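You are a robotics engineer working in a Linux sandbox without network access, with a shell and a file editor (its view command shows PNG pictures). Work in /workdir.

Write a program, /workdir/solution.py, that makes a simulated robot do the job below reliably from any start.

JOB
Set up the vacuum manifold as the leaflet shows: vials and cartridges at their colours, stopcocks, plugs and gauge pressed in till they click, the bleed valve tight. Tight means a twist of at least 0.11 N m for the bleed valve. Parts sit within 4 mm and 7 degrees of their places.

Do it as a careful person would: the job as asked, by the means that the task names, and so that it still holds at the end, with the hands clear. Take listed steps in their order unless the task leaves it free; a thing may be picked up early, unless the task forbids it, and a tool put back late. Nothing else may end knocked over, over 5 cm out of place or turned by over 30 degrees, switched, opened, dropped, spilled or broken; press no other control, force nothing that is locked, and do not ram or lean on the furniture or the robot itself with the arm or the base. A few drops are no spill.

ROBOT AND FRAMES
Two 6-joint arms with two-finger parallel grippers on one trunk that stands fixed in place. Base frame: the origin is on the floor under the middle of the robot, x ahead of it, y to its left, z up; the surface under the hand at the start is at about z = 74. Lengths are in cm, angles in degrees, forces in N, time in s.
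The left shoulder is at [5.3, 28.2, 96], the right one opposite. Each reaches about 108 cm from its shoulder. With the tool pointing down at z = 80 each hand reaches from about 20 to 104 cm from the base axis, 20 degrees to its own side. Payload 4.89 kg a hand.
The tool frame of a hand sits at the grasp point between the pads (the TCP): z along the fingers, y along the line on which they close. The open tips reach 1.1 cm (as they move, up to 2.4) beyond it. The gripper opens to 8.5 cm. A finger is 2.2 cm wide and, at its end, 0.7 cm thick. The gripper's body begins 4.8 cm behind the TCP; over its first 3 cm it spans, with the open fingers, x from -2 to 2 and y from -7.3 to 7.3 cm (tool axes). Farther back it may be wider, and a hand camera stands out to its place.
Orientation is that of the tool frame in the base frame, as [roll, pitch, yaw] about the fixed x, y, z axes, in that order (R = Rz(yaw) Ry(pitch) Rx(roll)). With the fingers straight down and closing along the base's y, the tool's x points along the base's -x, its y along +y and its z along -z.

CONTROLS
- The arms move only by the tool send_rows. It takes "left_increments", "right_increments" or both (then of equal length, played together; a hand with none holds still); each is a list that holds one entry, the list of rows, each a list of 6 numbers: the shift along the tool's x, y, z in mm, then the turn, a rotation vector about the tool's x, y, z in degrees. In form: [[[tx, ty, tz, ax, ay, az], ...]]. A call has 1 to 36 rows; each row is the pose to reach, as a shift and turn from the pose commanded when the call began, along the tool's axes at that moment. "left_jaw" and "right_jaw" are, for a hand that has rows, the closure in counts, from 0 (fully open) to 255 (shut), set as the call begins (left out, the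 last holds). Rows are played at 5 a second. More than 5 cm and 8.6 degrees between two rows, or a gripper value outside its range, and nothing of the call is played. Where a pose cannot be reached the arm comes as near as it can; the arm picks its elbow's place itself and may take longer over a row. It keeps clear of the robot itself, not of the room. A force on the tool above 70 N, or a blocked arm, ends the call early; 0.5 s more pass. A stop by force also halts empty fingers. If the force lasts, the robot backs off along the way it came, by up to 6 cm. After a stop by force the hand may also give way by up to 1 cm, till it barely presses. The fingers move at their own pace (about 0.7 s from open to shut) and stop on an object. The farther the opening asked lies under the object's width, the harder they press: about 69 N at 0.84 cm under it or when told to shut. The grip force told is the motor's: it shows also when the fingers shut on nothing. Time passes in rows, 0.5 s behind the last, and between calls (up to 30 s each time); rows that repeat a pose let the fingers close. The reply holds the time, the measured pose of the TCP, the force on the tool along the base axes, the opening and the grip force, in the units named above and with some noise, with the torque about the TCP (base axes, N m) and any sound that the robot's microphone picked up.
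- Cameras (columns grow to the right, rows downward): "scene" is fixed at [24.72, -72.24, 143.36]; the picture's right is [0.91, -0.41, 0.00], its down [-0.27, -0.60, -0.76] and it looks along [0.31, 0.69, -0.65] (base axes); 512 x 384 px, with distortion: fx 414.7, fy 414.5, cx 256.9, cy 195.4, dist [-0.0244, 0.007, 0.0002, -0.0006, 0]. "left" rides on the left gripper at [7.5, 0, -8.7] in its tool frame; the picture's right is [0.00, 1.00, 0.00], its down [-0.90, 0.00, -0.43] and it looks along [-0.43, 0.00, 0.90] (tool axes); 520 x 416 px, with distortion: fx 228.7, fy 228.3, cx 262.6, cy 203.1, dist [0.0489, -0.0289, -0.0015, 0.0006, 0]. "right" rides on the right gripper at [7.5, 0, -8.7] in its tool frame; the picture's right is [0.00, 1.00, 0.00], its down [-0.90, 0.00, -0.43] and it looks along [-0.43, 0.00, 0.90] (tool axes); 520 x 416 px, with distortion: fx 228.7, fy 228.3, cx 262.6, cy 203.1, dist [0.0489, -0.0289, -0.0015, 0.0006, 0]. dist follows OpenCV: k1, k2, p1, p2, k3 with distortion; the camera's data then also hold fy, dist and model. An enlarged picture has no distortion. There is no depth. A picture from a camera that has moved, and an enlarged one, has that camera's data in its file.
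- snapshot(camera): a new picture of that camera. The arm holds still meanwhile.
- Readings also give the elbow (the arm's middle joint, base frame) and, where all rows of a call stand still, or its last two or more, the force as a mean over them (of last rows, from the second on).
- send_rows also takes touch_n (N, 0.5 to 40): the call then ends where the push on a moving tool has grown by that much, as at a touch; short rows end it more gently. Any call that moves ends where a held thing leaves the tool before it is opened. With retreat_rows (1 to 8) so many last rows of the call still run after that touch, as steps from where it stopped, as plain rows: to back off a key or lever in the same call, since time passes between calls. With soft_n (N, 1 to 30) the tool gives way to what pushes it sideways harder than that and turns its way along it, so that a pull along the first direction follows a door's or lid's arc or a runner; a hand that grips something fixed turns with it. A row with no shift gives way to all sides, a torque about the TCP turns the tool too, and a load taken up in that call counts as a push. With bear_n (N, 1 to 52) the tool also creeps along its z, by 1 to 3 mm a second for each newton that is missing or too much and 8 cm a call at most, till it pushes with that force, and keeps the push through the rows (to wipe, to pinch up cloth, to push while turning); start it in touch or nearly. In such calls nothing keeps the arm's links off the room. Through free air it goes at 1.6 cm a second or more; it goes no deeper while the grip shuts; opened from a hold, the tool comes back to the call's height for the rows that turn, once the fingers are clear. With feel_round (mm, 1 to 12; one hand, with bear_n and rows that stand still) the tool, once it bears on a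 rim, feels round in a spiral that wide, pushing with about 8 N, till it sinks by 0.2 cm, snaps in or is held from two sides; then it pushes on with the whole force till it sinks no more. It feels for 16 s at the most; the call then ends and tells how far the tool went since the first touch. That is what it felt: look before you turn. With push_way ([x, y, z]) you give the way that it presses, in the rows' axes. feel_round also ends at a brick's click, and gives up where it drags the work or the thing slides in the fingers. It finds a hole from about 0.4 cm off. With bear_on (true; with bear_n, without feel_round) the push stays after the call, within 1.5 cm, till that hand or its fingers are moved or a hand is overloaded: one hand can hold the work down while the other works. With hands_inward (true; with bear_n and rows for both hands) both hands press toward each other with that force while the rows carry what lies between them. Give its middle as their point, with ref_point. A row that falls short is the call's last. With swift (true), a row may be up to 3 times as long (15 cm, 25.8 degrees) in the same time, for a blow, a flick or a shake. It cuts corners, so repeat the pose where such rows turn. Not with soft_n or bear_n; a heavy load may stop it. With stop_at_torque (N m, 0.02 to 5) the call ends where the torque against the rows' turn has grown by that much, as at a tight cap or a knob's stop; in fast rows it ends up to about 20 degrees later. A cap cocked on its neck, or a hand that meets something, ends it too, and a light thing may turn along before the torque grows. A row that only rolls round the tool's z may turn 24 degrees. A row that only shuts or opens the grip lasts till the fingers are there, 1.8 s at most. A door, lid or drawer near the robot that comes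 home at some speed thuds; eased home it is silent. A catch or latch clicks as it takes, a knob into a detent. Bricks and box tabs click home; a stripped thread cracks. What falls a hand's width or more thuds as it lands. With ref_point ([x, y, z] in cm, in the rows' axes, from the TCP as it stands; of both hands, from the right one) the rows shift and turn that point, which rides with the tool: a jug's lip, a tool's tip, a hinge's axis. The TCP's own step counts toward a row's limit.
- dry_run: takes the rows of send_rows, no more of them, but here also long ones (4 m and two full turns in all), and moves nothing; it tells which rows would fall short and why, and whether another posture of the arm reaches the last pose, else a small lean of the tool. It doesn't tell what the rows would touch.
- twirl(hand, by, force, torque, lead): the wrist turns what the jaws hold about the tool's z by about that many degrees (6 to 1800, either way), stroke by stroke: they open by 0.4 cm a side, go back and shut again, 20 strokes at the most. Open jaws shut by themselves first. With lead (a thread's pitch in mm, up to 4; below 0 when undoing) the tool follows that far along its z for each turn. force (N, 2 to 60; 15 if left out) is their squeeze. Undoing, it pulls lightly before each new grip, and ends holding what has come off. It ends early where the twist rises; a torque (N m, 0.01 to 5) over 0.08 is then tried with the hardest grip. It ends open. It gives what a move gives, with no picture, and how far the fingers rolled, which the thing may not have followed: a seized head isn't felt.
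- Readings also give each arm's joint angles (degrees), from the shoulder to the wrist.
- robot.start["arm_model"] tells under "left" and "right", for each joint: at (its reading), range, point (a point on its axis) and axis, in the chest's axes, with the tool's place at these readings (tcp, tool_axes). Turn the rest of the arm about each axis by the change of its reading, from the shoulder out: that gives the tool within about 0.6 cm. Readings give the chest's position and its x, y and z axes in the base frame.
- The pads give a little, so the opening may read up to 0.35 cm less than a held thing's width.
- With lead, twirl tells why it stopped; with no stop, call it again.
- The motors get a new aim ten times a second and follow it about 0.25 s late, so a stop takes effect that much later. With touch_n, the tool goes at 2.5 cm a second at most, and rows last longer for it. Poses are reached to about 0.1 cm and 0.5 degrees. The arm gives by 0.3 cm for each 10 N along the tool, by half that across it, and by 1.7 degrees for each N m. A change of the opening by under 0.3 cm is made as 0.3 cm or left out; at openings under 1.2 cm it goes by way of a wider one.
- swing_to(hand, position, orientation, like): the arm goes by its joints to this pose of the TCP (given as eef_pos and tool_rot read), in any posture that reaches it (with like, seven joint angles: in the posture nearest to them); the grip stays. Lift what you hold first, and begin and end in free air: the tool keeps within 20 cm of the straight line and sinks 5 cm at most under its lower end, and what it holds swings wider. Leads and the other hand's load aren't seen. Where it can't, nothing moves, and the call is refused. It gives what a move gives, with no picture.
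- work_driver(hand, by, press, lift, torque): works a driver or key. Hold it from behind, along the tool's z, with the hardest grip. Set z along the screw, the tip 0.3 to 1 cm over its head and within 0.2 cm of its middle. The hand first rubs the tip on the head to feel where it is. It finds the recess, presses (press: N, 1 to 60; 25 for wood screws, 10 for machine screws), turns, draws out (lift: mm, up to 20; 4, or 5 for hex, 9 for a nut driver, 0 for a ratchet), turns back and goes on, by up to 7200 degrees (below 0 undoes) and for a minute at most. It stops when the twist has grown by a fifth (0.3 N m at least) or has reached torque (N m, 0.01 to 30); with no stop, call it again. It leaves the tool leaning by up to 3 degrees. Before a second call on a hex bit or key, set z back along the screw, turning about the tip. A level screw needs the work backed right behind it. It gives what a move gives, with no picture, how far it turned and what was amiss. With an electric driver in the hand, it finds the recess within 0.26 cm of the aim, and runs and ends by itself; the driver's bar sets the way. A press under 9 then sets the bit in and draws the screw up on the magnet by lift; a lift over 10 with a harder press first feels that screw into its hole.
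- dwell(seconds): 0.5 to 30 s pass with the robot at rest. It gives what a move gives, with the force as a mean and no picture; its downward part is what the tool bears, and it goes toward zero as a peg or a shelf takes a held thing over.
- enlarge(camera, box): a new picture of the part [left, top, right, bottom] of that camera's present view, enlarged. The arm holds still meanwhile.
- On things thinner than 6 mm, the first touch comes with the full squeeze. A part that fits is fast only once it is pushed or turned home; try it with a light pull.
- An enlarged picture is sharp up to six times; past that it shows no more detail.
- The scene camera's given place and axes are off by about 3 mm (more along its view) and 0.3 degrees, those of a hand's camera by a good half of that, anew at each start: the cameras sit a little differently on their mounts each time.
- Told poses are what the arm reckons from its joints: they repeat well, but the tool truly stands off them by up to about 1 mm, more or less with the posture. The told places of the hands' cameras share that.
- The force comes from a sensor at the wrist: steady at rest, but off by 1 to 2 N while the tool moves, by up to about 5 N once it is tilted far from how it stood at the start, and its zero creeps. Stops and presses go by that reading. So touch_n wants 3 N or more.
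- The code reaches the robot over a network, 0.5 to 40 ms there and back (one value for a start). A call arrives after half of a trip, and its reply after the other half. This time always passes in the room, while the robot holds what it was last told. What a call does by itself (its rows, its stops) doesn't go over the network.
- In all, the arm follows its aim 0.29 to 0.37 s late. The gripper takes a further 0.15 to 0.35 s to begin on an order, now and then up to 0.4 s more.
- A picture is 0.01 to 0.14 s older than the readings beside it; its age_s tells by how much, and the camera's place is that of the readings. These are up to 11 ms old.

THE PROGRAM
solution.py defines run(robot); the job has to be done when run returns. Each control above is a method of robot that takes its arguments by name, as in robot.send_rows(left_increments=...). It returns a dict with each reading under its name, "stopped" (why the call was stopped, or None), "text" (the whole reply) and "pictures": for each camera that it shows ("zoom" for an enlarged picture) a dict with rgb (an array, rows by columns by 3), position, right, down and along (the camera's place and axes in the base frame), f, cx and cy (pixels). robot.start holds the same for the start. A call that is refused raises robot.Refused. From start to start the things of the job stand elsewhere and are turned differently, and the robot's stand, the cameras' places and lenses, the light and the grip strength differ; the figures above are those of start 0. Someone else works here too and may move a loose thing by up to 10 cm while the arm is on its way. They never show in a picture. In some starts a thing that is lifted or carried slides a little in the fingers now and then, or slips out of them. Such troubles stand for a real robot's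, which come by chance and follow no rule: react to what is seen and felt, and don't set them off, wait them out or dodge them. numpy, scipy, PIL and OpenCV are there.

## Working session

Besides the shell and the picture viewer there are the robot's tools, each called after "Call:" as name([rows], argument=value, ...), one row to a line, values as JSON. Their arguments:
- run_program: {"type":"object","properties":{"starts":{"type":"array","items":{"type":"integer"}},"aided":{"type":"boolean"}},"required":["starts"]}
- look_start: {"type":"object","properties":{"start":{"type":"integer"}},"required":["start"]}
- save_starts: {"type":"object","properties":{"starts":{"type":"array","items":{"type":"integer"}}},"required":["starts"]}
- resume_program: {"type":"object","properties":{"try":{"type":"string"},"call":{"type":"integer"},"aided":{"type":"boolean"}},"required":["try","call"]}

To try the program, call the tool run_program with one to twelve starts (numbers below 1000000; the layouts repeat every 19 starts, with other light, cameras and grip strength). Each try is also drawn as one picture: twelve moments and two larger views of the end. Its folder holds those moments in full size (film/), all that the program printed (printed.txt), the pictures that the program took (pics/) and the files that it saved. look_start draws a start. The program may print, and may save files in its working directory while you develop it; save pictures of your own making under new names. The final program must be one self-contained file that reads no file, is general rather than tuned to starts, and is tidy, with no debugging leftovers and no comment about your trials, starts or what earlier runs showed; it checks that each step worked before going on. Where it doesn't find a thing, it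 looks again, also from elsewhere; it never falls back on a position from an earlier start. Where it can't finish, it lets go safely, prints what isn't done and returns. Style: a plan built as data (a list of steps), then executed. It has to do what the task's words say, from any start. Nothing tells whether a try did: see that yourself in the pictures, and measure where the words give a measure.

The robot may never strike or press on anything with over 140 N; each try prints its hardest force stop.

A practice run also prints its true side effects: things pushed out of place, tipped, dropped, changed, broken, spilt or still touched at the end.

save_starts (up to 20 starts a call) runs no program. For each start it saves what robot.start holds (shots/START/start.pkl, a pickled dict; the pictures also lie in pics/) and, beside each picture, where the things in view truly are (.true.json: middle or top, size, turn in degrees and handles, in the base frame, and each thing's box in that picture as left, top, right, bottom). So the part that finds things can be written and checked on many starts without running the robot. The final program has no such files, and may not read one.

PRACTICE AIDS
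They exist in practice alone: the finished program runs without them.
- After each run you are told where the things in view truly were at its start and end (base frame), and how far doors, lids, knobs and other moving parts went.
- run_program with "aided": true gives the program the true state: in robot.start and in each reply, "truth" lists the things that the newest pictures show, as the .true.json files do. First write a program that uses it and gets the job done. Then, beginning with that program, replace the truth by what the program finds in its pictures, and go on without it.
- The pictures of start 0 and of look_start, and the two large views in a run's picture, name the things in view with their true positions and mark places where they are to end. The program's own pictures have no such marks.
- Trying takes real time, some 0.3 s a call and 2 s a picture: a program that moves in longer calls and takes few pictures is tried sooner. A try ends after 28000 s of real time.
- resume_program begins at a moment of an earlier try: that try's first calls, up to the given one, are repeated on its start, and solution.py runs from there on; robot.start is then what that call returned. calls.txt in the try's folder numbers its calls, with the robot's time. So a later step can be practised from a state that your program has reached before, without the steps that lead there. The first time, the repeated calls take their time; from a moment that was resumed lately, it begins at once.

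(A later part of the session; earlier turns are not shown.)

```bash
cd /workdir && cat src/a_shapes.py
```

```text
"""Sets up the vacuum manifold with two arms, by the leaflet's steps.

Things are found by fitting the outlines of simple shape models to pictures of
the hand cameras. Lengths are in cm, angles in degrees, forces in N.
"""
import functools
import itertools
from collections import namedtuple

import cv2
import numpy as np
from scipy import ndimage
from scipy.spatial.transform import Rotation

# ---------------------------------------------------------------- geometry

X, Y, Z = np.eye(3)
TABLE = 74.0


def unit(v):
    v = np.asarray(v, float)
    return v / np.maximum(np.linalg.norm(v, axis=-1, keepdims=True), 1e-9)


def turn(axis, degrees):
    return Rotation.from_rotvec(unit(axis) * np.radians(degrees)).as_matrix()


def angle(a, b):
    return float(np.degrees(np.arccos(np.clip(unit(a) @ unit(b), -1, 1))))


def heading(v):
    return float(np.degrees(np.arctan2(v[1], v[0])))


def wrap(degrees):
    return (degrees + 180) % 360 - 180


def swing(a, b):
    """The smallest rotation that takes direction a to direction b."""
    axis = np.cross(unit(a), unit(b))
    if np.linalg.norm(axis) < 1e-8:
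        axis = np.cross(a, X if abs(a[0]) < 0.9 else Y)
    return turn(axis, angle(a, b))


class Pose:
    """A rigid placement: rotation R and origin p."""

    def __init__(self, R=None, p=(0, 0, 0)):
        self.R = np.eye(3) if R is None else np.asarray(R, float)
        self.p = np.asarray(p, float)

    def __matmul__(self, other):
        return Pose(self.R @ other.R, self.R @ other.p + self.p)

    def __call__(self, points):
        return np.asarray(points, float) @ self.R.T + self.p

    def local(self, points):
        return (np.asarray(points, float) - self.p) @ self.R

    def inverse(self):
        return Pose(self.R.T, -self.R.T @ self.p)

    def moved(self, shift):
        return Pose(self.R, self.p + shift)

    def turned(self, R, about):
        return Pose(R @ self.R, R @ (self.p - about) + about)

    def toward(self, other, share):
        spin = Rotation.from_matrix(self.R.T @ other.R).as_rotvec()
        return Pose(self.R @ Rotation.from_rotvec(spin * share).as_matrix(),
                    self.p + (other.p - self.p) * share)

    def apart(self, other):
        """Distance and angle to another pose."""
        spin = Rotation.from_matrix(self.R.T @ other.R).magnitude()
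        return float(np.linalg.norm(other.p - self.p)), float(np.degrees(spin))


# ------------------------------------------------------------ shape models

COLOURS = ("red", "yellow", "green", "blue")
HUES = {"red": (358, 13), "orange": (24, 12), "yellow": (49, 12), "green": (133, 30), "blue": (224, 20)}
PAINTS = ("any", "light", "dark", "colour") + tuple(HUES)

# Paint says how a piece stands out from what is around it; None: it is not looked for.
Box = namedtuple("Box", "x y z paint")
Rod = namedtuple("Rod", "r z paint at", defaults=((0, 0),))
Band = namedtuple("Band", "r z paint at", defaults=((0, 0),))
Disc = namedtuple("Disc", "r z paint at", defaults=((0, 0),))
Patch = namedtuple("Patch", "x y z paint")


def span(half, middle=0.0):
    return middle - half, middle + half


class Shape:
    """Boxes and upright rods, with bands, discs and patches painted on them."""

    def __init__(self, pieces, step=0.25, face=None):
        self.pieces, self.step, self.face = pieces, step, face
        boxes = [p for p in pieces if isinstance(p, Box)]
        rods = [p for p in pieces if isinstance(p, Rod)]
        self.boxes = np.array([[b.x, b.y, b.z] for b in boxes], float).reshape(-1, 3, 2)
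        self.rods = np.array([[*r.at, r.r, *r.z] for r in rods], float).reshape(-1, 5)
        x, y, r, z0, z1 = self.rods.T
        ends = np.vstack([self.boxes[:, :, 0], self.boxes[:, :, 1], np.c_[x - r, y - r, z0], np.c_[x + r, y + r, z1]])
        self.low, self.high = ends.min(0), ends.max(0)
        self.middle = (self.low + self.high) / 2
        self.reach = np.linalg.norm(self.high - self.low) / 2
        self.sided = [p for p in pieces if isinstance(p, (Rod, Band)) and p.paint]
        self.holes = [p for p in pieces if isinstance(p, Disc) and p.paint == "dark"]
        self.edges = self._edges()
        cores = [np.linspace([*r.at, r.z[0] + 0.1], [*r.at, r.z[1] - 0.1], 4) for r in rods if r.z[1] - r.z[0] > 0.5]
        cores += [np.linspace(np.mean(b[:3], 1) - Y * np.ptp(b.y) * 0.45, np.mean(b[:3], 1) + Y * np.ptp(b.y) * 0.45, 9) for b in boxes]
        self.core = np.vstack(cores)
        self.hull = self.skin(0.3 if self.reach < 5 else 3.0)

    def _edges(self):
        """Points on the edges: place, tangent, the two faces' normals, paint and length."""
        rows = []

        def add(points, tangent, face_a, face_b, paint, length, mark):
            n = len(points)
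            columns = [np.broadcast_to(c, (n, 3)) for c in (points, tangent, face_a, face_b)]
            rows.append(np.column_stack(columns + [np.tile([PAINTS.index(paint), length / n, mark], (n, 1))]))

        def line(a, b, face_a, face_b, paint, mark=0):
            length = np.linalg.norm(b - a)
            n = max(2, round(length / self.step))
            add(a + np.outer((np.arange(n) + 0.5) / n, b - a), unit(b - a), face_a, face_b, paint, length, mark)

        def circle(piece, z, face, mark):
            n = max(12, round(2 * np.pi * piece.r / min(self.step, 0.3)))
            a = np.arange(n) * 2 * np.pi / n
            out = np.c_[np.cos(a), np.sin(a), np.zeros(n)]
            faces = (face, out) if isinstance(piece, Disc) else (out, face)
            add(out * piece.r + [*piece.at, z], np.cross(Z, out), *faces, piece.paint, 2 * np.pi * piece.r, mark)

        for piece in self.pieces:
            if piece.paint is None:
                continue
            if isinstance(piece, Disc):
                circle(piece, piece.z, Z, 1)
            elif isinstance(piece, (Rod, Band)):
                for z, face in zip(piece.z, (-Z, Z)):
                    circle(piece, z, face, int(isinstance(piece, Band)))
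            elif isinstance(piece, Patch):
                (x0, x1), (y0, y1) = piece.x, piece.y
                corners = np.array([[x0, y0, piece.z], [x1, y0, piece.z], [x1, y1, piece.z], [x0, y1, piece.z]], float)
                for i, out in enumerate((-Y, X, Y, -X)):
                    line(corners[i], corners[(i + 1) % 4], Z, out, piece.paint, 1)
            else:
                limits = np.array(piece[:3], float)
                for k, s, t in itertools.product(range(3), (0, 1), (0, 1)):
                    i, j = (k + 1) % 3, (k + 2) % 3
                    ends = np.zeros((2, 3))
                    ends[:, k], ends[:, i], ends[:, j] = limits[k], limits[i, s], limits[j, t]
                    line(*ends, np.eye(3)[i] * (2 * s - 1), np.eye(3)[j] * (2 * t - 1), piece.paint)
        return np.vstack(rows) if rows else np.zeros((0, 15))

    def outline(self, eye):
        """The edges seen from eye, as rows of place, tangent, outward direction, paint and length."""
        e = self.edges
        sight = unit(eye - e[:, :3])
        facing, sees_b = (sight * e[:, 6:9]).sum(1), (sight * e[:, 9:12]).sum(1) > 0
        mark = e[:, 14] > 0
        outward = e[:, 9:12] + e[:, 6:9] * ~mark[:, None]
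        lengths = e[:, 13] * np.where(mark, np.minimum(facing / 0.3, 1), 1)
        rows = [np.c_[e[:, :6], outward, e[:, 12], lengths][np.where(mark, facing > 0.08, (facing > 0) != sees_b)]]
        for piece in self.sided:
            dx, dy = eye[0] - piece.at[0], eye[1] - piece.at[1]
            distance = np.hypot(dx, dy)
            if distance > piece.r * 1.05:
                length = piece.z[1] - piece.z[0]
                n = max(2, round(length / min(self.step, 0.3)))
                a = np.repeat(np.arctan2(dy, dx) + np.arccos(piece.r / distance) * np.array([-1, 1]), n)
                side = np.zeros((2 * n, 11))
                side[:, 6], side[:, 7], side[:, 5] = np.cos(a), np.sin(a), 1
                side[:, :2] = side[:, 6:8] * piece.r + piece.at
                side[:, 2] = np.tile(piece.z[0] + (np.arange(n) + 0.5) * length / n, 2)
                side[:, 9:] = PAINTS.index(piece.paint), length / n
                rows.append(side)
        rows = np.vstack(rows)
        return rows[~self.hides(rows[:, :3], eye, -0.04)]

    def hides(self, points, eye, grow=0.0):
        """Which points the shape, grown by so much, hides from eye."""
        ray = eye - points
        ray = np.where(np.abs(ray) < 1e-9, 1e-9, ray)[:, None]
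        start = points[:, None]
        a = (self.boxes[:, :, 0] - grow - start) / ray
        b = (self.boxes[:, :, 1] + grow - start) / ray
        enter, leave = np.minimum(a, b).max(2), np.maximum(a, b).min(2)
        hidden = ((enter < leave) & (leave > 0) & (enter < 1)).any(1)
        if len(self.rods):
            off = start[..., :2] - self.rods[:, :2]
            flat = (ray[..., :2] ** 2).sum(2)
            nearest = -(off * ray[..., :2]).sum(2) / flat
            inside = nearest ** 2 - ((off ** 2).sum(2) - (self.rods[:, 2] + grow) ** 2) / flat
            half = np.sqrt(np.maximum(inside, 0))
            a = (self.rods[:, 3] - grow - start[..., 2]) / ray[..., 2]
            b = (self.rods[:, 4] + grow - start[..., 2]) / ray[..., 2]
            enter = np.maximum(nearest - half, np.minimum(a, b))
            leave = np.minimum(nearest + half, np.maximum(a, b))
            hidden |= ((enter < leave) & (leave > 0) & (enter < 1)).any(1)
        return hidden

    def distance(self, points):
        """The signed distance of points from the shape."""
        points = points[:, None]
        box = np.maximum(self.boxes[:, :, 0] - points, points - self.boxes[:, :, 1])
        radial = np.linalg.norm(points[..., :2] - self.rods[:, :2], axis=2) - self.rods[:, 2]
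        rod = np.stack([radial, np.maximum(self.rods[:, 3] - points[..., 2], points[..., 2] - self.rods[:, 4])], 2)
        solid = np.hstack([np.linalg.norm(np.maximum(d, 0), axis=2) + np.minimum(d.max(2), 0) for d in (box, rod)]).min(1)
        for hole in self.holes:
            inside = hole.r + 0.1 - np.linalg.norm(points[:, 0, :2] - hole.at, axis=1)
            solid = np.maximum(solid, np.minimum(inside, points[:, 0, 2]))
        return solid

    def skin(self, step):
        """Points all over the surface."""
        def spaced(low, high):
            return np.linspace(low, high, max(2, int(np.ceil((high - low) / step)) + 1))

        points = []
        for limits in self.boxes:
            grid = np.stack(np.meshgrid(*[spaced(*pair) for pair in limits]), 3).reshape(-1, 3)
            points.append(grid[((grid == limits[:, 0]) | (grid == limits[:, 1])).any(1)])
        for x, y, r, z0, z1 in self.rods:
            a = np.linspace(0, 2 * np.pi, max(8, int(2 * np.pi * r / step)), endpoint=False)
            points += [np.c_[x + r * np.cos(a), y + r * np.sin(a), np.full(len(a), z)] for z in spaced(z0, z1)]
        return np.vstack(points)


PITCH = 3.2
LEAFLET_LEAN, LEAFLET_FOOT = 31, 0.75
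SLOTS = (-2 * PITCH, -PITCH, PITCH, 2 * PITCH)
END_SLOTS = (-3 * PITCH, 3 * PITCH)
PLATE_TOP, TANK_TOP = 0.98, 10.0
VALVE_PORT, GAUGE_PORT = np.array([-2.8, -16.7, 5.0]), np.array([2.8, -16.7, 5.0])
LID_UNDERSIDE, LID_TOP, LID_PORT = 0.8, 1.68, 2.3
CARRIER_FLOOR, CARRIER_TOP = 0.38, 4.18


def tank_shape(tank_x=3.6, tank_y=12.2, wall=0.6, plate_x=5.22, plate_y0=-19.07, plate_y1=13.02, plate_z=PLATE_TOP,
               block_x=4.58, block_y=-16.7, block_w=1.69, block_z=4.4, port_x=2.8, port_z=5.0, port_r=0.92,
               hole_r=0.42, patch_x=-3.81, patch_y=1.2):
    pieces = [Box(span(plate_x), (plate_y0, plate_y1), (0, plate_z), None), Patch(span(plate_x), (plate_y0, plate_y1), plate_z, "light"),
              Box(span(block_x), span(block_w, block_y), (plate_z, block_z), "blue"),
              Box(span(0.5), (block_y, -tank_y), (2.2, 3.2), None)]
    for s in (-1, 1):
        pieces += [Box(span(wall / 2, s * (tank_x - wall / 2)), span(tank_y), (plate_z, TANK_TOP), None),
                   Box(span(tank_x), span(wall / 2, s * (tank_y - wall / 2)), (plate_z, TANK_TOP), None),
                   Rod(port_r, (block_z, port_z), None, (s * port_x, block_y)),
                   Disc(port_r, port_z, "light", (s * port_x, block_y))]
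    pieces += [Patch((-plate_x, patch_x), span(patch_y, y), plate_z, "colour") for y in SLOTS]
    return Shape(pieces, 0.3, Patch(span(block_x), span(block_w, block_y), block_z, "blue"))


def lid_shape(x=3.9, y=12.5, z0=LID_UNDERSIDE, z1=LID_TOP, port_z=LID_PORT, port_r=0.7, hole_r=0.26, hole_z=1.9, knob_r=0.85, knob_z=4.3):
    pieces = [Box(span(x), span(y), (z0, z1), None), Patch(span(x), span(y), z1, "light"),
              Box(span(2.9), span(11.4), (0, z0), None), Rod(knob_r, (z1, knob_z), "blue")]
    for at in SLOTS + END_SLOTS:
        pieces += [Rod(port_r, (z1, port_z), "any", (0, at))]
    return Shape(pieces, 0.6, pieces[1])


def carrier_shape(x=2.85, y=11.45, z=CARRIER_FLOOR, top_x=1.8, top_y=8.5, top_z=CARRIER_TOP, hole_r=0.97, knob_r=0.68, knob_z=8.6):
    pieces = [Box(span(x), span(y), (0, z), None), Patch(span(x), span(y), z, "light"),
              Box(span(top_x), span(top_y), (z, top_z), None), Patch(span(top_x), span(top_y), top_z, "any"),
              Rod(knob_r, (top_z, knob_z), "blue")]
    return Shape(pieces + [Disc(hole_r, top_z, "dark", (0, at)) for at in SLOTS], 0.6, pieces[1])


def rack_shape(holes, pitch, y, top, hole_r, x=2.0, foot_x=2.79, foot_z=0.4, sheet=0.5):
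    pieces = [Box(span(foot_x), span(y), (0, foot_z), None), Patch(span(foot_x), span(y), foot_z, "light"),
              Box(span(x), span(y), (top - sheet, top), None), Patch(span(x), span(y), top, "any")]
    pieces += [Box(span(x), span(0.2, s * (y - 0.2)), (foot_z, top - sheet), None) for s in (-1, 1)]
    pieces += [Disc(hole_r, top, "dark", (0, (i - (holes - 1) / 2) * pitch)) for i in range(holes)]
    return Shape(pieces, 0.6, pieces[3])


def cartridge_shape(colour, tip=1.0, r=0.78, band0=3.52, band1=6.52, flange_r=1.01, top=7.3, packing=2.4, bore=0.65):
    return Shape([Rod(0.24, (0, tip), "light"), Rod(r, (tip, packing), "light"), Rod(r, (packing, top - 0.15), None),
                  Band(r + 0.01, (band0, band1), colour), Rod(flange_r, (top - 0.15, top), "light"), Disc(bore, top, "any")])


def vial_shape(colour, r=0.87, band0=4.38, band1=7.15, top=7.4, bore=0.72):
    return Shape([Rod(r, (0, top), None), Band(r + 0.01, (band0, band1), colour), Disc(r + 0.02, top, "light"), Disc(bore, top, "any")])


def stopcock_shape(stem=2.13, stem_r=0.25, r=0.65, top=4.7, lever_x=1.23, lever_y=0.26, lever0=2.42, lever1=4.06):
    return Shape([Rod(stem_r, (0, stem), "light"), Rod(r, (stem, top), "light"),
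                  Box((0.6, lever_x), span(lever_y), (lever0, lever1), "orange")], 0.2)


def plug_shape(stem=1.22, stem_r=0.25, r=0.69, top=3.2):
    return Shape([Rod(stem_r, (0, stem), "dark"), Rod(r, (stem, top), "dark")], 0.2)


def gauge_shape(stem=1.55, stem_r=0.36, neck=2.4, neck_r=0.72, r=2.08, top=4.4, dial_r=1.93):
    return Shape([Rod(stem_r, (0, stem), "any"), Rod(neck_r, (stem, neck), "any"), Rod(r, (neck, top), "any"),
                  Disc(dial_r, top, "light"), Disc(0.15, top, "any")], 0.3)


def valve_shape(stem=1.0, stem_r=0.36, neck=1.78, neck_r=0.6, r=1.29, top=3.03):
    return Shape([Rod(stem_r, (0, stem), "any"), Rod(neck_r, (stem, neck), "any"), Rod(r, (neck, top), "red")], 0.2)


def leaflet_shape(y=21.0, z=29.7):
    sheet = Box((0, 0.3), span(y), (LEAFLET_FOOT, LEAFLET_FOOT + z), "light")
    return Shape([sheet, Box((0.02, 3), span(y - 0.1), (0, z), None)], 1.0, Patch((0.38, 0.39), span(y), 0.65, "light"))


SHAPES = {
    "leaflet": leaflet_shape(), "tank": tank_shape(), "lid": lid_shape(), "carrier": carrier_shape(),
    "vial rack": rack_shape(4, 4.4, 9.4, 3.6, 0.88), "cartridge rack": rack_shape(4, 4.4, 9.4, 1.78, 0.29),
    "stopcock rack": rack_shape(4, 4.4, 9.4, 2.97, 0.29), "plug rack": rack_shape(2, 4.4, 5.0, 1.98, 0.29),
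    "gauge rack": rack_shape(2, 6.5, 7.1, 2.2, 0.44),
    "stopcock": stopcock_shape(), "plug": plug_shape(), "gauge": gauge_shape(), "valve": valve_shape(),
    **{f"{c} cartridge": cartridge_shape(c) for c in COLOURS}, **{f"{c} vial": vial_shape(c) for c in COLOURS},
}


class Thing:
    """A shape at a pose. A small part's origin is its tip, and its z axis points to its head."""

    def __init__(self, name, pose, shape=None):
        self.name, self.pose, self.shape = name, pose, shape or SHAPES[name]
        self.kind = name.split()[-1]
        self.match = self.score = self.seen = 0.0
        self.looked_at_by, self.fast = None, False

    def at(self, pose):
        return Thing(self.name, pose, self.shape)

    @property
    def middle(self):
        return self.pose(self.shape.middle)

    @property
    def axis(self):
        return self.pose.R[:, 2]

    def hides(self, points, eye, grow=0.0):
        return self.shape.hides(self.pose.local(points), self.pose.local(eye), grow)

    def distance(self, points):
        return self.shape.distance(self.pose.local(points))
```

```bash
cd /workdir && cat src/b_vision.py
```

```text
# ------------------------------------------------------------------ seeing

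def ramp(values, low, high):
    return np.clip((values - low) / (high - low), 0, 1)


def sample(image, at):
    """Interpolates an image at an array of (column, row) places."""
    flat = np.asarray(at, np.float32).reshape(-1, at.shape[-2], 2)
    out = cv2.remap(image, flat, None, cv2.INTER_LINEAR, borderMode=cv2.BORDER_REPLICATE)
    return out.reshape(at.shape[:-1] + image.shape[2:])


class View:
    """An undistorted picture with its camera's pose and the things that block its sight."""

    def __init__(self, picture, camera, balance=(1, 1, 1), blocks=()):
        self.picture, self.camera, self.blocks = picture, camera, list(blocks)
        self.f, self.centre = picture["f"], np.array([picture["cx"], picture["cy"]])
        self.raw, self.balance = picture["rgb"], np.float32(balance)
        self.size = np.array(self.raw.shape[1::-1])
        self.image = cv2.GaussianBlur(self.raw * self.balance / np.float32(255), (0, 0), 0.7)
        self._maps = {}

    def balanced(self, balance):
        return View(self.picture, self.camera, balance, self.blocks)

    @property
    def eye(self):
        return self.camera.p

    def project(self, points):
        local = self.camera.local(points)
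        return local[..., :2] / np.maximum(local[..., 2:], 0.1) * self.f + self.centre

    def scale(self, point):
        """Pixels for each cm at that point."""
        return self.f / max(self.camera.local(point)[2], 1.0)

    def shows(self, at, border=3):
        return ((at > border) & (at < self.size - 1 - border)).all(-1)

    def map(self, paint):
        """How much each pixel has of a paint; for light, dark and any, a measure of brightness."""
        if paint not in self._maps:
            if paint in ("any", "light", "dark"):
                value = np.log(self.image.min(2) * 0.5 + self.image.mean(2) * 0.5 + 0.04) * 2.5
                self._maps[paint] = -value if paint == "dark" else value
            else:
                hue, saturation, bright = cv2.split(cv2.cvtColor(self.image, cv2.COLOR_RGB2HSV))
                value = ramp(saturation * bright / (bright + 0.04), 0.2, 0.45)
                if paint != "colour":
                    middle, width = HUES[paint]
                    value = value * ramp(np.abs(wrap(hue - middle)), width * 1.4, width * 0.7)
                self._maps[paint] = value.astype(np.float32)
        return self._maps[paint]

    def outline(self, thing, others=()):
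        """The thing's edges in sight: points, their pixels, outward normals there, paints and lengths."""
        rows = thing.shape.outline(thing.pose.local(self.eye))
        points = thing.pose(rows[:, :3])
        at = self.project(points)
        keep = self.shows(at)
        sight = self.eye - thing.middle
        for other in itertools.chain(self.blocks, others):
            off = other.middle - thing.middle
            aside = np.linalg.norm(off - sight * np.clip(off @ sight / (sight @ sight), 0, 1))
            if aside < other.shape.reach + thing.shape.reach and keep.any():
                keep[keep] = ~other.hides(points[keep], self.eye, 0.1 if other in self.blocks else -0.03)
        rows, points, at = rows[keep], points[keep], at[keep]
        tangent = (self.project(points + 0.01 * rows[:, 3:6] @ thing.pose.R.T) - at) * 100
        outward = self.project(points + 0.01 * rows[:, 6:9] @ thing.pose.R.T) - at
        normal = unit(tangent[:, ::-1] * [1, -1])
        normal *= np.where((normal * outward).sum(1) < 0, -1, 1)[:, None]
        lengths = rows[:, 10] * np.linalg.norm(tangent, axis=1) / self.scale(thing.middle)
        return points, at, normal, rows[:, 9].astype(int), lengths

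    def contrast(self, inside, outside, paints):
        """From 0 to 1, how much the pairs of places look like the two sides of an edge of these paints."""
        result = np.zeros(inside.shape[:-1], np.float32)
        for index in np.unique(paints):
            rows, paint = paints == index, PAINTS[index]
            step = sample(self.map(paint), inside[rows]) - sample(self.map(paint), outside[rows])
            if paint in ("any", "light", "dark"):
                step = np.abs(step) if paint == "any" else np.maximum(step, -0.25 * step)
                step = step ** 2 / (step ** 2 + (0.35 if paint == "dark" else 0.22) ** 2)
            result[rows] = np.clip(step, 0, 1)
        return result

    def find_edges(self, at, normal, paints, reach):
        """Along each normal, the offset in pixels of the likeliest edge within reach, and its strength."""
        offsets = np.arange(-int(reach) - 3, int(reach) + 4, dtype=float)
        line = at[:, None] + offsets[:, None] * normal[:, None]
        beside = (normal[:, ::-1] * [1, -1])[:, None]
        profile = sum(sample(self.image, line + k * beside) for k in (-1.2, 0, 1.2)) / 3
        slope = np.linalg.norm(profile[:, 2:] - profile[:, :-2], axis=2)
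        before, here, after = slope[:, :-2], slope[:, 1:-1], slope[:, 2:]
        strength = self.contrast(line[:, :-4] - 0.5 * normal[:, None], line[:, 4:] + 0.5 * normal[:, None], paints)
        strength *= (here >= before) & (here > after)
        best = np.argmax(strength * np.sqrt(here) * np.exp(-(offsets[2:-2] / (reach + 1)) ** 2), 1)
        pick = np.arange(len(at)), best
        curve = np.minimum(before[pick] - 2 * here[pick] + after[pick], -1e-6)
        return offsets[2:-2][best] + np.clip((before[pick] - after[pick]) / (2 * curve), -0.5, 0.5), strength[pick]


FREE = (1.0, 1.0, 1.0, 20, 20, 20)
UPRIGHT = (1.0, 1.0, 1.0, 0.3, 0.3, 20)
LEVEL = (1.0, 1.0, 0.15, 0.1, 0.1, 20)


def fit(thing, views, others=(), slack=FREE, reaches=(0.4, 0.25, 0.15, 0.1, 0.08), frame=np.eye(3), pivot=None):
    """The thing, moved so that its outline lies on the edges in the views.

    slack says how far its pivot, or else its middle, may move along the frame's axes, and how far it may turn about them.
    """
    prior, pivot = thing.pose, thing.shape.middle if pivot is None else pivot
    axes = np.kron(np.eye(2), frame)
    stiffness = axes @ np.diag(1 / np.r_[slack[:3], np.radians(slack[3:])] ** 2) @ axes.T
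    for reach in reaches:
        rows, offsets, weights, centre = [], [], [], thing.pose(pivot)
        for view in views:
            points, at, normal, paints, lengths = view.outline(thing, others)
            if len(points) < 4:
                continue
            pixels = max(reach * view.scale(thing.middle), 1.5)
            offset, strength = view.find_edges(at, normal, paints, pixels)
            local = view.camera.local(points)
            across = np.c_[normal, -(normal * local[:, :2]).sum(1) / local[:, 2]] @ view.camera.R.T
            rows.append(np.c_[across, np.cross(points - centre, across)])
            offsets.append(offset * local[:, 2] / view.f)
            weights.append(strength * lengths / (0.02 ** 2 + (0.6 * local[:, 2] / view.f) ** 2))
        if not rows:
            break
        rows, offsets, weights = np.vstack(rows), np.hstack(offsets), np.hstack(weights)
        away = np.r_[centre - prior(pivot), Rotation.from_matrix(thing.pose.R @ prior.R.T).as_rotvec()]
        step = np.zeros(6)
        for width in (0.8, 0.5, 0.35):
            weighted = rows.T * (weights / (1 + ((offsets - rows @ step) / (reach * width)) ** 2) ** 2)
            step = np.linalg.solve(weighted @ rows + stiffness, weighted @ offsets - stiffness @ away)
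        thing = thing.at(thing.pose.turned(Rotation.from_rotvec(step[3:]).as_matrix(), centre).moved(step[:3]))
    return rate(thing, views, others)


def rate(thing, views, others=()):
    """Sets the thing's match, the share of its outline that the views bear out, and its score, the weight of it."""
    found = seen = whole = 0.0
    for view in views:
        whole += view.outline(thing)[4].sum()
        points, at, normal, paints, lengths = view.outline(thing, others)
        if len(points) >= 4:
            near = max(0.05 * view.scale(thing.middle), 1.1)
            offset, strength = view.find_edges(at, normal, paints, near * 1.5)
            found += (lengths * strength * np.exp(-(offset / (1.4 * near)) ** 4)).sum()
            seen += lengths.sum()
    thing.match, thing.score, thing.seen = found / max(seen, 0.55 * whole, 1.0), found - 0.3 * seen, seen
    return thing


def slide(thing, views, shifts, others=(), gap=0.14):
    """A rough score of the thing for each of these shifts."""
    scores = np.zeros(len(shifts))
    for view in views:
        points, at, normal, paints, lengths = view.outline(thing, others)
        if len(points) >= 4:
            moved = at[:, None] + (view.project(thing.middle + shifts) - view.project(thing.middle))
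            across = normal[:, None] * gap * view.scale(thing.middle)
            scores += lengths @ (view.contrast(moved - across, moved + across, paints) - 0.3)
    return scores


def grid(*ranges):
    """All combinations of the values from -half to half, for each (half, step)."""
    return np.array(list(itertools.product(*[np.arange(-half, half + 1e-6, step) for half, step in ranges])))
```

```bash
cd /workdir && cat src/c_search.py src/d_arm.py
```

```text
# --------------------------------------------------------------- searching

class Chart:
    """A grid on a level plane under the views, onto which their pictures are laid."""

    def __init__(self, views, cell):
        corners = []
        for view in views:
            rays = np.c_[(np.array([[0, 0], [0, 1], [1, 0], [1, 1]]) * view.size - view.centre) / view.f, np.ones(4)]
            rays = rays @ view.camera.R.T
            corners.append(view.eye + rays * (view.eye[2] - TABLE) / np.maximum(-rays[:, 2:], 0.5))
        corners = np.vstack(corners)[:, :2]
        self.views, self.cell, self.origin = views, cell, corners.min(0)
        self.size = tuple(int(n) for n in np.ceil(np.ptp(corners, axis=0) / cell))

    def lay(self, view, image, z):
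        """The image as it falls on the plane at height z (rows along y), and the part that it covers."""
        plane = np.c_[X * self.cell, Y * self.cell, np.r_[self.origin, z] - view.eye]
        lens = np.array([[view.f, 0, view.centre[0]], [0, view.f, view.centre[1]], [0, 0, 1]])
        warp, flags = lens @ view.camera.R.T @ plane, cv2.INTER_LINEAR | cv2.WARP_INVERSE_MAP
        return (cv2.warpPerspective(image, warp, self.size, flags=flags, borderMode=cv2.BORDER_REPLICATE),
                cv2.warpPerspective(np.ones(image.shape[:2], np.float32), warp, self.size, flags=flags))

    def mean(self, images, z, doubt=0.3):
        laid = [self.lay(view, image, z) for view, image in zip(self.views, images)]
        return sum(image * covered for image, covered in laid) / (sum(covered for _, covered in laid) + doubt)

    def grain(self, z):
        """The direction of edges on the plane, as the cosine and sine of twice their normal's angle."""
        total, count = 0, 0.3
        for view in self.views:
            smooth = cv2.GaussianBlur(np.log(view.image + 0.05), (0, 0), 0.8)
            image, covered = self.lay(view, smooth, z)
            gx, gy = (cv2.Sobel(image, cv2.CV_32F, *order) / 4 for order in ((1, 0), (0, 1)))
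            xx, yy, xy = (gx * gx).mean(2), (gy * gy).mean(2), (gx * gy).mean(2)
            total, count = total + np.stack([xx - yy, 2 * xy]) * covered / (xx + yy + 0.08 ** 2), count + covered
        return total / count

    def peaks(self, scores, apart, floor, most):
        """The best local maxima of a map or a stack of maps: their indices, and their places on the plane."""
        size = int(apart / self.cell) * 2 + 1
        found = np.argwhere((scores == ndimage.maximum_filter(scores, size)) & (scores > floor))
        found = found[np.argsort(-scores[tuple(found.T)])][:most]
        return [(tuple(index), self.origin + index[:-3:-1] * self.cell) for index in found]


def rectangles(chart, face, most):
    """Poses at which a shape's level face, a rectangle, fits the edges in the chart."""
    (x0, x1), (y0, y1) = face.x, face.y
    half = np.array([x1 - x0, y1 - y0]) / 2
    grain = chart.grain(TABLE + face.z)
    radius = int(np.linalg.norm(half) / chart.cell) + 3
    cells = np.stack(np.meshgrid(*[np.arange(-radius, radius + 1) * chart.cell] * 2), 2)
    yaws = np.arange(-90, 90, 3)
    scores = []
    for yaw in yaws:
        off = np.abs(cells @ turn(Z, yaw)[:2, :2]) - half
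        sides = np.exp(-(off / 0.25) ** 2) * (off[..., ::-1] < 0) / np.sqrt(half[::-1])
        template = np.float32((sides[..., 0] - sides[..., 1]) / sides.sum())
        aligned = np.float32(grain[0] * np.cos(np.radians(2 * yaw)) + grain[1] * np.sin(np.radians(2 * yaw)))
        scores.append(cv2.filter2D(aligned, -1, template, borderType=cv2.BORDER_CONSTANT))
    scores = np.array(scores)
    best, yaw_at = scores.max(0), yaws[scores.argmax(0)]
    if face.paint in HUES:
        paint = chart.mean([view.map(face.paint) for view in chart.views], TABLE + face.z)
        best = best * cv2.GaussianBlur(paint, (0, 0), half.min() / chart.cell)
    middle = np.array([x0 + x1, y0 + y1, 0]) / 2
    poses = []
    for index, place in chart.peaks(best, 1.0, 0.02, most):
        for flip in (0, 180) if abs(middle[1]) > 1 else (0,):
            R = turn(Z, yaw_at[index] + flip)
            poses.append(Pose(R, np.r_[place, TABLE] - R @ middle))
    return poses


def overlap(a, b):
    """Whether two things would have to reach into each other."""
    if np.linalg.norm(a.middle - b.middle) > a.shape.reach + b.shape.reach:
        return False
    small, large = sorted((a, b), key=lambda thing: thing.shape.reach)
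    return large.distance(small.pose(small.shape.core)).min() < 0.02


def choose(candidates, wanted, others, least, weight=0.6):
    """The best candidates that leave each other room, as many of each name as wanted."""
    chosen = []
    for thing in sorted(candidates, key=lambda c: -c.match * c.score):
        if (thing.match > least and thing.score > weight * min(thing.shape.reach, 5)
                and sum(c.name == thing.name for c in chosen) < wanted[thing.name]
                and not any(overlap(thing, other) for other in [*chosen, *others])):
            chosen.append(thing)
    return chosen


def find_large(names, views, others=()):
    """Finds those of the named things that stand level on the table."""
    chart = Chart(views, 0.2)
    candidates = []
    for name in names:
        for pose in rectangles(chart, SHAPES[name].face, 4):
            thing = Thing(name, pose)
            if not any(overlap(thing, other) for other in others):
                candidates.append(fit(thing, views, others, LEVEL))
    return choose(candidates, dict.fromkeys(names, 1), others, 0.35)


def find_leaflet(tank, views):
    """The leaflet leans back behind the tank; it is found by its foot."""
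    chart = Chart(views, 0.2)
    behind = lambda place: tank.pose.local(place)[0] > 12
    candidates = []
    for pose in rectangles(chart, SHAPES["leaflet"].face, 12):
        if behind(pose.p) and angle(pose.R[:, 0], tank.pose.R[:, 0]) < 45:
            thing = Thing("leaflet", pose @ Pose(turn(Y, LEAFLET_LEAN)))
            shifts = grid((1.0, 0.25), (4.0, 0.25), (0, 1)) @ pose.R.T
            thing = thing.at(thing.pose.moved(shifts[slide(thing, views, shifts, gap=0.3).argmax()]))
            candidates.append(fit(thing, views, (), (1, 1, 0.2, 0.3, 0.3, 5), (0.8, 0.5, 0.3, 0.2, 0.1), frame=pose.R))
    return choose(candidates, {"leaflet": 1}, (), 0.3)


MARKS = {"stopcock": ((0.9, 0, 3.0), 0.4), "plug": ((0, 0, 2.2), 0.4), "valve": ((0, 0, 2.4), 0.4),
         "gauge": ((0, 0, 3.5), 1.4), "vial": ((0, 0, 5.5), 0.6), "cartridge": ((0, 0, 4.9), 0.6)}


def paint_of(name):
    return {"stopcock": "orange", "valve": "red", "plug": "dark", "gauge": "detail"}.get(name, name.split()[0])


def spots(view, paint, known):
    """The places in a view that stand out by a paint, or by edges that no known thing has: strength and direction."""
    cm = view.scale(np.r_[view.eye[:2], TABLE])
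    light = view.map("light")
    if paint == "detail":
        covered = np.zeros(light.shape, np.uint8)
        for thing in known:
            cv2.fillConvexPoly(covered, cv2.convexHull(np.int32(view.project(thing.pose(thing.shape.hull)))), 1)
        gx, gy = (cv2.Sobel(light, cv2.CV_32F, *order) / 4 for order in ((1, 0), (0, 1)))
        weight = (1 - cv2.dilate(covered, np.ones((int(0.8 * cm) | 1,) * 2))) / (gx * gx + gy * gy + 0.2 ** 2)
        xx, yy, xy = (cv2.GaussianBlur(np.float32(a * b * weight), (0, 0), 1.4 * cm, borderType=cv2.BORDER_CONSTANT)
                      for a, b in ((gx, gx), (gy, gy), (gx, gy)))
        image = 4 * (xx + yy - np.hypot(xx - yy, 2 * xy))
    elif paint == "dark":
        bar = np.ones((1, int(3.8 * cm) | 1), np.uint8)
        around = np.minimum(*(cv2.morphologyEx(light, cv2.MORPH_CLOSE, kernel) for kernel in (bar, bar.T)))
        image = ramp(np.minimum(around, np.percentile(light, 60)) - light, 0.6, 2.0) * (1 - view.map("colour"))
        image = cv2.GaussianBlur(np.float32(image), (0, 0), 0.5 * cm) ** 2
    else:
        image = cv2.GaussianBlur(view.map(paint), (0, 0), 0.4 * cm)
    peaks = np.argwhere((image == ndimage.maximum_filter(image, int(1.5 * cm) | 1)) & (image > 0.1))
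    return [(image[row, column], view.camera.R @ unit(np.r_[([column, row] - view.centre) / view.f, 1]))
            for row, column in peaks if view.shows(np.array([column, row]), 0.5 * cm)]


def attitudes(kind, tilts):
    """Rotations in which a part may rest, with its axis tilted so far from the vertical."""
    result = []
    for tilt in tilts:
        upright = tilt in (0, 180)
        rolls = (0,) if kind != "stopcock" else range(0, 360, 30) if upright else (-70, 70, 180)
        result += [turn(Z, yaw) @ turn(Y, tilt) @ turn(Z, roll)
                   for yaw in ((0,) if upright else range(0, 360, 15)) for roll in rolls]
    return result


def best_of(name, poses, shifts, views, others):
    """The part, fitted from those of the poses that suit the views best."""
    thing = Thing(name, poses[0])
    views = sorted((v for v in views if v.shows(v.project(thing.middle), 10)),
                   key=lambda v: np.linalg.norm(v.eye - thing.middle))[:5]
    others = [o for o in others if o.distance(thing.middle[None])[0] < 12]
    ranked = []
    for pose in poses:
        scores = slide(thing.at(pose), views, shifts, others)
        ranked.append((scores.max(), pose.moved(shifts[scores.argmax()])))
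    ranked.sort(key=lambda pair: -pair[0])
    fitted = [fit(thing.at(pose), views, others, UPRIGHT if abs(pose.R[2, 2]) > 0.99 else FREE, (0.3, 0.2, 0.12, 0.08))
              for _, pose in ranked[:3]]
    return [t for t in fitted if t.pose(t.shape.hull)[:, 2].min() > TABLE - 0.4]


def on_ray(name, eye, ray, stances, views, others):
    """Candidates for a part whose marked piece lies on the ray from eye."""
    kind = name.split()[-1]
    mark, wide = MARKS[kind]
    poses = []
    for tilts, lift in stances:
        for R in attitudes(kind, tilts):
            height = TABLE + lift + (R @ mark)[2] - (SHAPES[name].hull @ R[2]).min()
            poses.append(Pose(R, eye + ray * (height - eye[2]) / ray[2] - R @ mark))
    shifts = grid((wide, 0.2), (wide, 0.2), (0.5, 0.5)) @ np.array([X, Y, ray / ray[2]])
    return best_of(name, poses, shifts, views, others)


def rack_of(name):
    return name.split()[-1].replace("valve", "gauge") + " rack"


def rack_floor(name):
    """How high above the table the tip of a part is that stands in its rack."""
    return {"valve": 1.0, "gauge": 0.65, "vial": 0.5}.get(name.split()[-1], 0.75)


def in_racks(names, views, others):
    """Candidates for parts that stand in their racks."""
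    candidates = []
    for name, rack in itertools.product(names, others):
        if rack.name == rack_of(name):
            for hole in rack.shape.holes:
                poses = [Pose(R, rack.pose([*hole.at, 0.65])) for R in attitudes(name.split()[-1], (0,))]
                candidates += best_of(name, poses, grid((0.15, 0.15), (0.15, 0.15), (0.2, 0.2)), views, others)
    return candidates


USUAL = (((0, 90, 180), 0.4),)
UNUSUAL = (((30, 55, 72, 108, 125, 155), 0.4), ((0, 72, 90, 108), 1.8), ((90,), 3.2))


def find_small(wanted, views, others):
    """Finds small parts, however they rest; wanted says how many there are of each name."""
    candidates = in_racks(wanted, views, others)
    found = choose(candidates, wanted, others, 0.45, 1.2)

    def missing():
        return {name: count - sum(t.name == name for t in found) for name, count in wanted.items()}

    solid = [o for o in others if o.kind != "rack"]
    for paint in dict.fromkeys(paint_of(name) for name in wanted):
        rays = sorted(((strength, view.eye, ray) for view in views for strength, ray in spots(view, paint, [*others, *found])),
                      key=lambda r: -r[0])
        for stances, patience in ((USUAL, 12), (UNUSUAL, 4)):
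            for _, eye, ray in rays:
                names = [name for name, count in missing().items() if count and paint_of(name) == paint]
                foot = (eye + ray * (TABLE - eye[2]) / ray[2])[None]
                if names and patience and not any(t.hides(foot, eye, 0.3)[0] for t in solid + found):
                    new = [t for name in names for t in on_ray(name, eye, ray, stances, views, [*others, *found])]
                    sure = choose(new, missing(), [*others, *found], 0.62, 2.0)[:1]
                    found, candidates, patience = found + sure, candidates + new, patience - (not sure)
    return found + choose(candidates, missing(), [*others, *found], 0.42)


# ---------------------------------------------------------------- the arms

OPEN = 8.5
GIVE = np.array([0.015, 0.015, 0.03])
DOWN = np.diag([-1.0, 1.0, -1.0])
MOUNT = Pose(turn(Y, -25.53) @ turn(Z, 90), (7.5, 0, -8.7))
WIDE = 132, 30, 392, 238
FINGER_BOXES = (100, 220, 230, 324), (295, 220, 425, 324)


class Trouble(Exception):
    """A step can't go on as it was planned."""


def tip_at(gap):
    """How far the fingertips reach beyond the TCP at this opening."""
    return np.sqrt(5.75 ** 2 - (gap / 2 - 0.57) ** 2) - 3.3


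@functools.lru_cache(None)
def hand_shape(gap):
    """The gripper in the tool's frame; its hull takes in the camera too."""
    half, tip = gap / 2, tip_at(gap)
    pieces = [Box(span(2.0), span(3.8), (-10, -4.8), None), Box(span(2.0), span(6.3 + 0.12 * gap), (-9.5, -5.8), None),
              Box((-5.4, -2.0), span(2.2), (-11.8, -8.1), None), Rod(3.8, (-20, -9.5), None)]
    for s in (-1, 1):
        for wide, inner, outer, back, front in ((1.1, 0, 0.7, 3.75, 0), (0.75, 0.7, 1.4, 3.75, 0.8), (1.4, 0.3, 2.1, 4.4, 3.5),
                                                (1.6, 0.8, 3.2, 5.1, 4.4), (1.95, 1.5, 4.0, tip + 5.8, 5.1)):
            pieces.append(Box(span(wide), sorted((s * (half + inner), s * (half + outer))), (tip - back, tip - front), None))
    shape, camera = Shape(pieces), Shape([Box((2.0, 9.8), span(2.2), (-11.2, -8.1), None)])
    fine, coarse = shape.skin(0.4), shape.skin(1.2)
    points = np.vstack([fine[fine[:, 2] > tip - 3], coarse[coarse[:, 2] <= tip - 3], camera.skin(1.2)])
    shape.hull = points[shape.distance(points) > -0.01]
    return shape


def finger_shape():
    """The edges of the open fingers that a hand's camera sees."""
    shape = Shape([Box((0, 0), (0, 0), (0, 0), None)])
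    rows = []
    for s in (-1, 1):
        for a, b, outward, paint in (((1.1, 4.405, 0.7), (1.1, 4.405, -2.56), -Y, "light"),
                                     ((1.1, 4.89, -0.9), (1.1, 4.89, -2.56), Y, "light"),
                                     ((1.1, 4.455, -2.66), (1.1, 4.84, -2.66), -Z, "light"),
                                     ((-0.7, 4.27, 1.1), (0.7, 4.27, 1.1), Z, "dark"),
                                     ((-1.1, 4.27, 0.7), (-1.1, 4.27, -1.9), -X, "dark")):
            a, b, outward = np.array([a, b, outward]) * [1, s, 1]
            rows += [np.r_[a + (b - a) * share, unit(b - a), unit(MOUNT.p - a), outward,
                           PAINTS.index(paint), np.linalg.norm(b - a) / 12, 1] for share in (np.arange(12) + 0.5) / 12]
    shape.edges = np.array(rows)
    return shape


def camera_of(picture):
    u, _, v = np.linalg.svd(np.c_[picture["right"], picture["down"], picture["along"]])
    return Pose(u @ v, picture["position"])


def clearance(points, things, far=3.0):
    """How far the points keep from the things, up to far."""
    least = far
    for thing in things:
        local = thing.pose.local(points)
        near = local[((local > thing.shape.low - least) & (local < thing.shape.high + least)).all(1)]
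        if len(near):
            least = min(least, thing.shape.distance(near).min())
        if least <= 0:
            break
    return least


class Chain:
    """An arm's joints, by the robot's own model of them."""

    def __init__(self, model, chest):
        self.live = np.linalg.norm(model["axis"], axis=1) > 0.5
        self.home, self.limits = np.array(model["at"])[self.live], np.array(model["range"])[self.live]
        self.axes = unit(np.array(model["axis"])[self.live]) @ chest.R.T
        self.points = chest(np.array(model["point"])[self.live])
        self.tool = chest @ Pose(np.array(model["tool_axes"]).T, model["tcp"])

    def place(self, joints):
        """The tool's pose, and a point and the direction of each joint's axis."""
        moved, points, axes = Pose(), [], []
        turns = Rotation.from_rotvec(self.axes * np.radians(joints - self.home)[:, None]).as_matrix()
        for point, axis, R in zip(self.points, self.axes, turns):
            points.append(moved(point))
            axes.append(moved.R @ axis)
            moved = moved @ Pose(R, point - R @ point)
        return moved @ self.tool, np.array(points), np.array(axes)

    def solve(self, pose):
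        """The joint angles for a pose, in the arm's usual posture and clear of their limits; or None."""
        joints = self.home.copy()
        level = swing(pose.R[:, 2], self.tool.R[:, 2]) @ pose.R
        joints[-1] += heading(self.tool.R.T @ level[:, 0]) * np.sign(self.axes[-1] @ self.tool.R[:, 2])
        for _ in range(25):
            now, points, axes = self.place(joints)
            error = np.r_[pose.p - now.p, 30 * Rotation.from_matrix(pose.R @ now.R.T).as_rotvec()]
            if np.linalg.norm(error) < 0.03:
                joints[-1] = wrap(joints[-1])
                inside = (joints > self.limits[:, 0] + 6) & (joints < self.limits[:, 1] - 6)
                return joints if inside.all() and joints[2] > 14 and 15 < joints[4] < 165 else None
            slopes = np.c_[np.cross(axes, now.p - points), 30 * axes]
            step = np.degrees(slopes @ np.linalg.solve(slopes.T @ slopes + np.eye(6), error))
            joints += step * min(1, 25 / np.abs(step).max())
        return None

    def links(self, joints):
        """Points along the middle of the forearm and the wrist."""
        points = self.place(joints)[1][2:]
        return np.vstack([np.linspace(a, b, 8) for a, b in zip(points, points[1:])])


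class Arm:
    def __init__(self, robot, side):
        self.robot, self.side, self.sign = robot, side, 1 if side == "left" else -1
        start = robot.start
        self.chain = Chain(start["arm_model"][side], Pose(np.array(start["chest axes"]).T, start["chest position"]))
        self.clicked, self.tried, self.tare = False, [], np.zeros(3)
        self.read(start)
        self.told_mount = self.pose.inverse() @ camera_of(start["pictures"][side])
        self.mount, self.balance = self.told_mount, np.ones(3)
        self.lens, self.held = start["pictures"][side], None
        self.parking = Pose(DOWN, (46, 58 * self.sign, 106))

    @property
    def parked(self):
        return self.pose.apart(self.parking)[0] < 2

    def read(self, reply):
        reading = lambda name: np.array(reply[f"{self.side}_{name}"], float)
        self.pose = Pose(Rotation.from_euler("xyz", reading("tool_rot"), degrees=True).as_matrix(), reading("eef_pos"))
        self.gap, self.squeeze = float(reading("finger_gap")), float(reading("grasp_force"))
        self.force, self.torque = reading("ft_force"), reading("wrist_torque")
        self.joints = reading("joint angles")[self.chain.live]
        self.clicked |= any(sound in str(reply.get("heard")) for sound in ("snap", "click"))
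        return reply

    def send(self, poses, gap=None, **options):
        """Plays the poses as rows, until one call is stopped."""
        if gap is not None:
            options[f"{self.side}_jaw"] = int(np.clip(round(255 * (1 - gap / OPEN)), 0, 255))
        for first in range(0, len(poses), 36):
            steps = [self.pose.inverse() @ pose for pose in poses[first:first + 36]]
            rows = [np.r_[10 * s.p, Rotation.from_matrix(s.R).as_rotvec(degrees=True)].tolist() for s in steps]
            reply = self.read(self.robot.send_rows(**{f"{self.side}_increments": [rows]}, **options))
            if self.held and (self.squeeze < 5 or self.gap < 0.25):
                name, self.held = self.held.name, None
                raise Trouble(f"the {name} slipped out of the fingers")
            if reply["stopped"]:
                break
        return reply

    def follow(self, corners, pace=3.5, **options):
        """Moves in straight lines through the poses, by so many cm a row, and slower toward the end."""
        poses = [self.pose]
        for pose in corners:
            distance, degrees = poses[-1].apart(pose)
            count = max(1, int(np.ceil(max(distance / pace, degrees / 7))))
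            poses += [poses[-1].toward(pose, (k + 1) / count) for k in range(count)]
        return self.send(poses[1:-1] + [poses[-2].toward(poses[-1], 0.7), poses[-1], poses[-1]], **options)

    def move(self, *corners, **options):
        """Like follow, through free air."""
        reply = self.follow(corners, **options)
        if not reply["stopped"] and self.pose.apart(corners[-1])[0] > 0.12:
            reply = self.follow(corners[-1:], **options)
        if reply["stopped"] or self.pose.apart(corners[-1])[0] > 0.8:
            raise Trouble(f"the {self.side} arm was stopped short ({reply['stopped']})")

    def grip(self, gap):
        self.send([self.pose] * 3, gap)

    @property
    def load(self):
        return self.force - self.tare

    def lean(self, push):
        """Shifts the tool by as much as brings it nearer to pushing straight down with this force."""
        self.send([self.pose.moved(self.pose.R @ (GIVE * ((self.load - push * Z) @ self.pose.R)))] * 3)

    def room(self, pose, things, gap, held=None, far=3.0):
        """How far the hand at this pose, with what it holds, keeps from the things."""
        points = hand_shape(round(gap, 1)).hull
        if held:
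            points = np.vstack([points, held.pose(held.shape.hull)])
        near = [t for t in things if np.linalg.norm(t.middle - pose.p) < t.shape.reach + 22 + far]
        return clearance(pose(points), near, far)

    def reach(self, pose, things):
        """The joint angles for a pose if the arm's links keep off the table and the things there; or None."""
        joints = self.chain.solve(pose)
        if joints is not None:
            links = self.chain.links(joints)
            if links[:, 2].min() > TABLE + 8 and clearance(links, things, 8) > 7:
                return joints
        return None

    def route(self, goal, things):
        """A free way to the goal: up, across by the joints, and down."""
        carried = hand_shape(round(self.gap, 1)).hull
        if self.held:
            carried = np.vstack([carried, self.held.pose(self.held.shape.hull)])
        here = self.pose
        tight = min(self.room(pose, things, self.gap, self.held) for pose in (here, goal))
        for height, back in itertools.product((6, 11, 16, 23, 29), (0, 0.6)):
            ends = [pose.moved((Z - back * X) * max(TABLE + height - pose(carried)[:, 2].min(), 0)) for pose in (here, goal)]
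            first, last = (self.chain.solve(pose) for pose in ends)
            if last is None:
                continue
            first = self.joints if first is None else np.r_[first[:-1], self.joints[-1] + wrap(first[-1] - self.joints[-1])]
            count = int(max(np.abs(last - first).max() / 12, ends[0].apart(ends[1])[0] / 5)) + 1
            across = [self.chain.place(joints)[0] for joints in np.linspace(first, last, count + 1)[1:-1]]
            upright = [a.toward(b, share) for a, b in ((here, ends[0]), (goal, ends[1])) for share in (0.25, 0.5, 0.75, 1)]
            if (all(self.room(pose, things, self.gap, self.held) > min(tight - 0.1, 0.8) for pose in upright)
                    and all(pose(carried)[:, 2].min() > TABLE + 4 and self.room(pose, things, self.gap, self.held) > 2
                            for pose in across)):
                return [pose for pose in [ends[0], *across, ends[1]] if pose.apart(here)[0] + pose.apart(here)[1] > 0.3] + [goal]
        raise Trouble(f"the {self.side} arm finds no free way")

    def travel(self, goal, things, **options):
        self.move(*self.route(goal, things), **options)

    def picture(self, box):
        return self.robot.enlarge(camera=self.side, box=[int(v) for v in box])["pictures"]["zoom"]

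    def look(self, box=WIDE):
        picture = self.picture(box)
        camera = camera_of(picture) @ self.told_mount.inverse() @ self.mount
        blocks = [Thing("hand", self.pose, hand_shape(round(self.gap, 1)))]
        if self.held:
            blocks.append(self.held.at(self.pose @ self.held.pose))
        return View(picture, camera, self.balance, blocks)

    def look_at(self, point, half):
        """A view that is enlarged to show so many cm round the point."""
        local = (self.pose @ self.mount).local(point)
        size = np.array(self.lens["rgb"].shape[1::-1])
        at = local[:2] / local[2] * self.lens["f"] + [self.lens["cx"], self.lens["cy"]]
        reach = size * np.clip(half * self.lens["f"] / local[2] / size[1], 0.09, 0.3)
        at = np.clip(at, reach, size - reach)
        return self.look(np.r_[at - reach, at + reach])

    def calibrate(self):
        """Finds how the camera truly sits on the hand from the open fingers, and its colour cast from the table."""
        pictures = [self.picture(box) for box in FINGER_BOXES]
        views = [View(picture, MOUNT) for picture in pictures]
        fingers = Thing("fingers", Pose(), finger_shape())
        shifts, scores = grid(*[(0.6, 0.06)] * 3), 0
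        for view in views:
            points, _, normal, paints, lengths = view.outline(fingers)
            at, across = view.project(points[:, None] + shifts), 4 * normal[:, None]
            scores = scores + lengths @ view.contrast(at - across, at + across, paints)
        fingers = fit(fingers.at(Pose(p=shifts[scores.argmax()])), views, (), (1, 1, 1, 0.2, 0.2, 0.3), (0.08, 0.06, 0.04, 0.04))
        if fingers.match > 0.3:
            self.mount = fingers.pose.inverse() @ MOUNT
```

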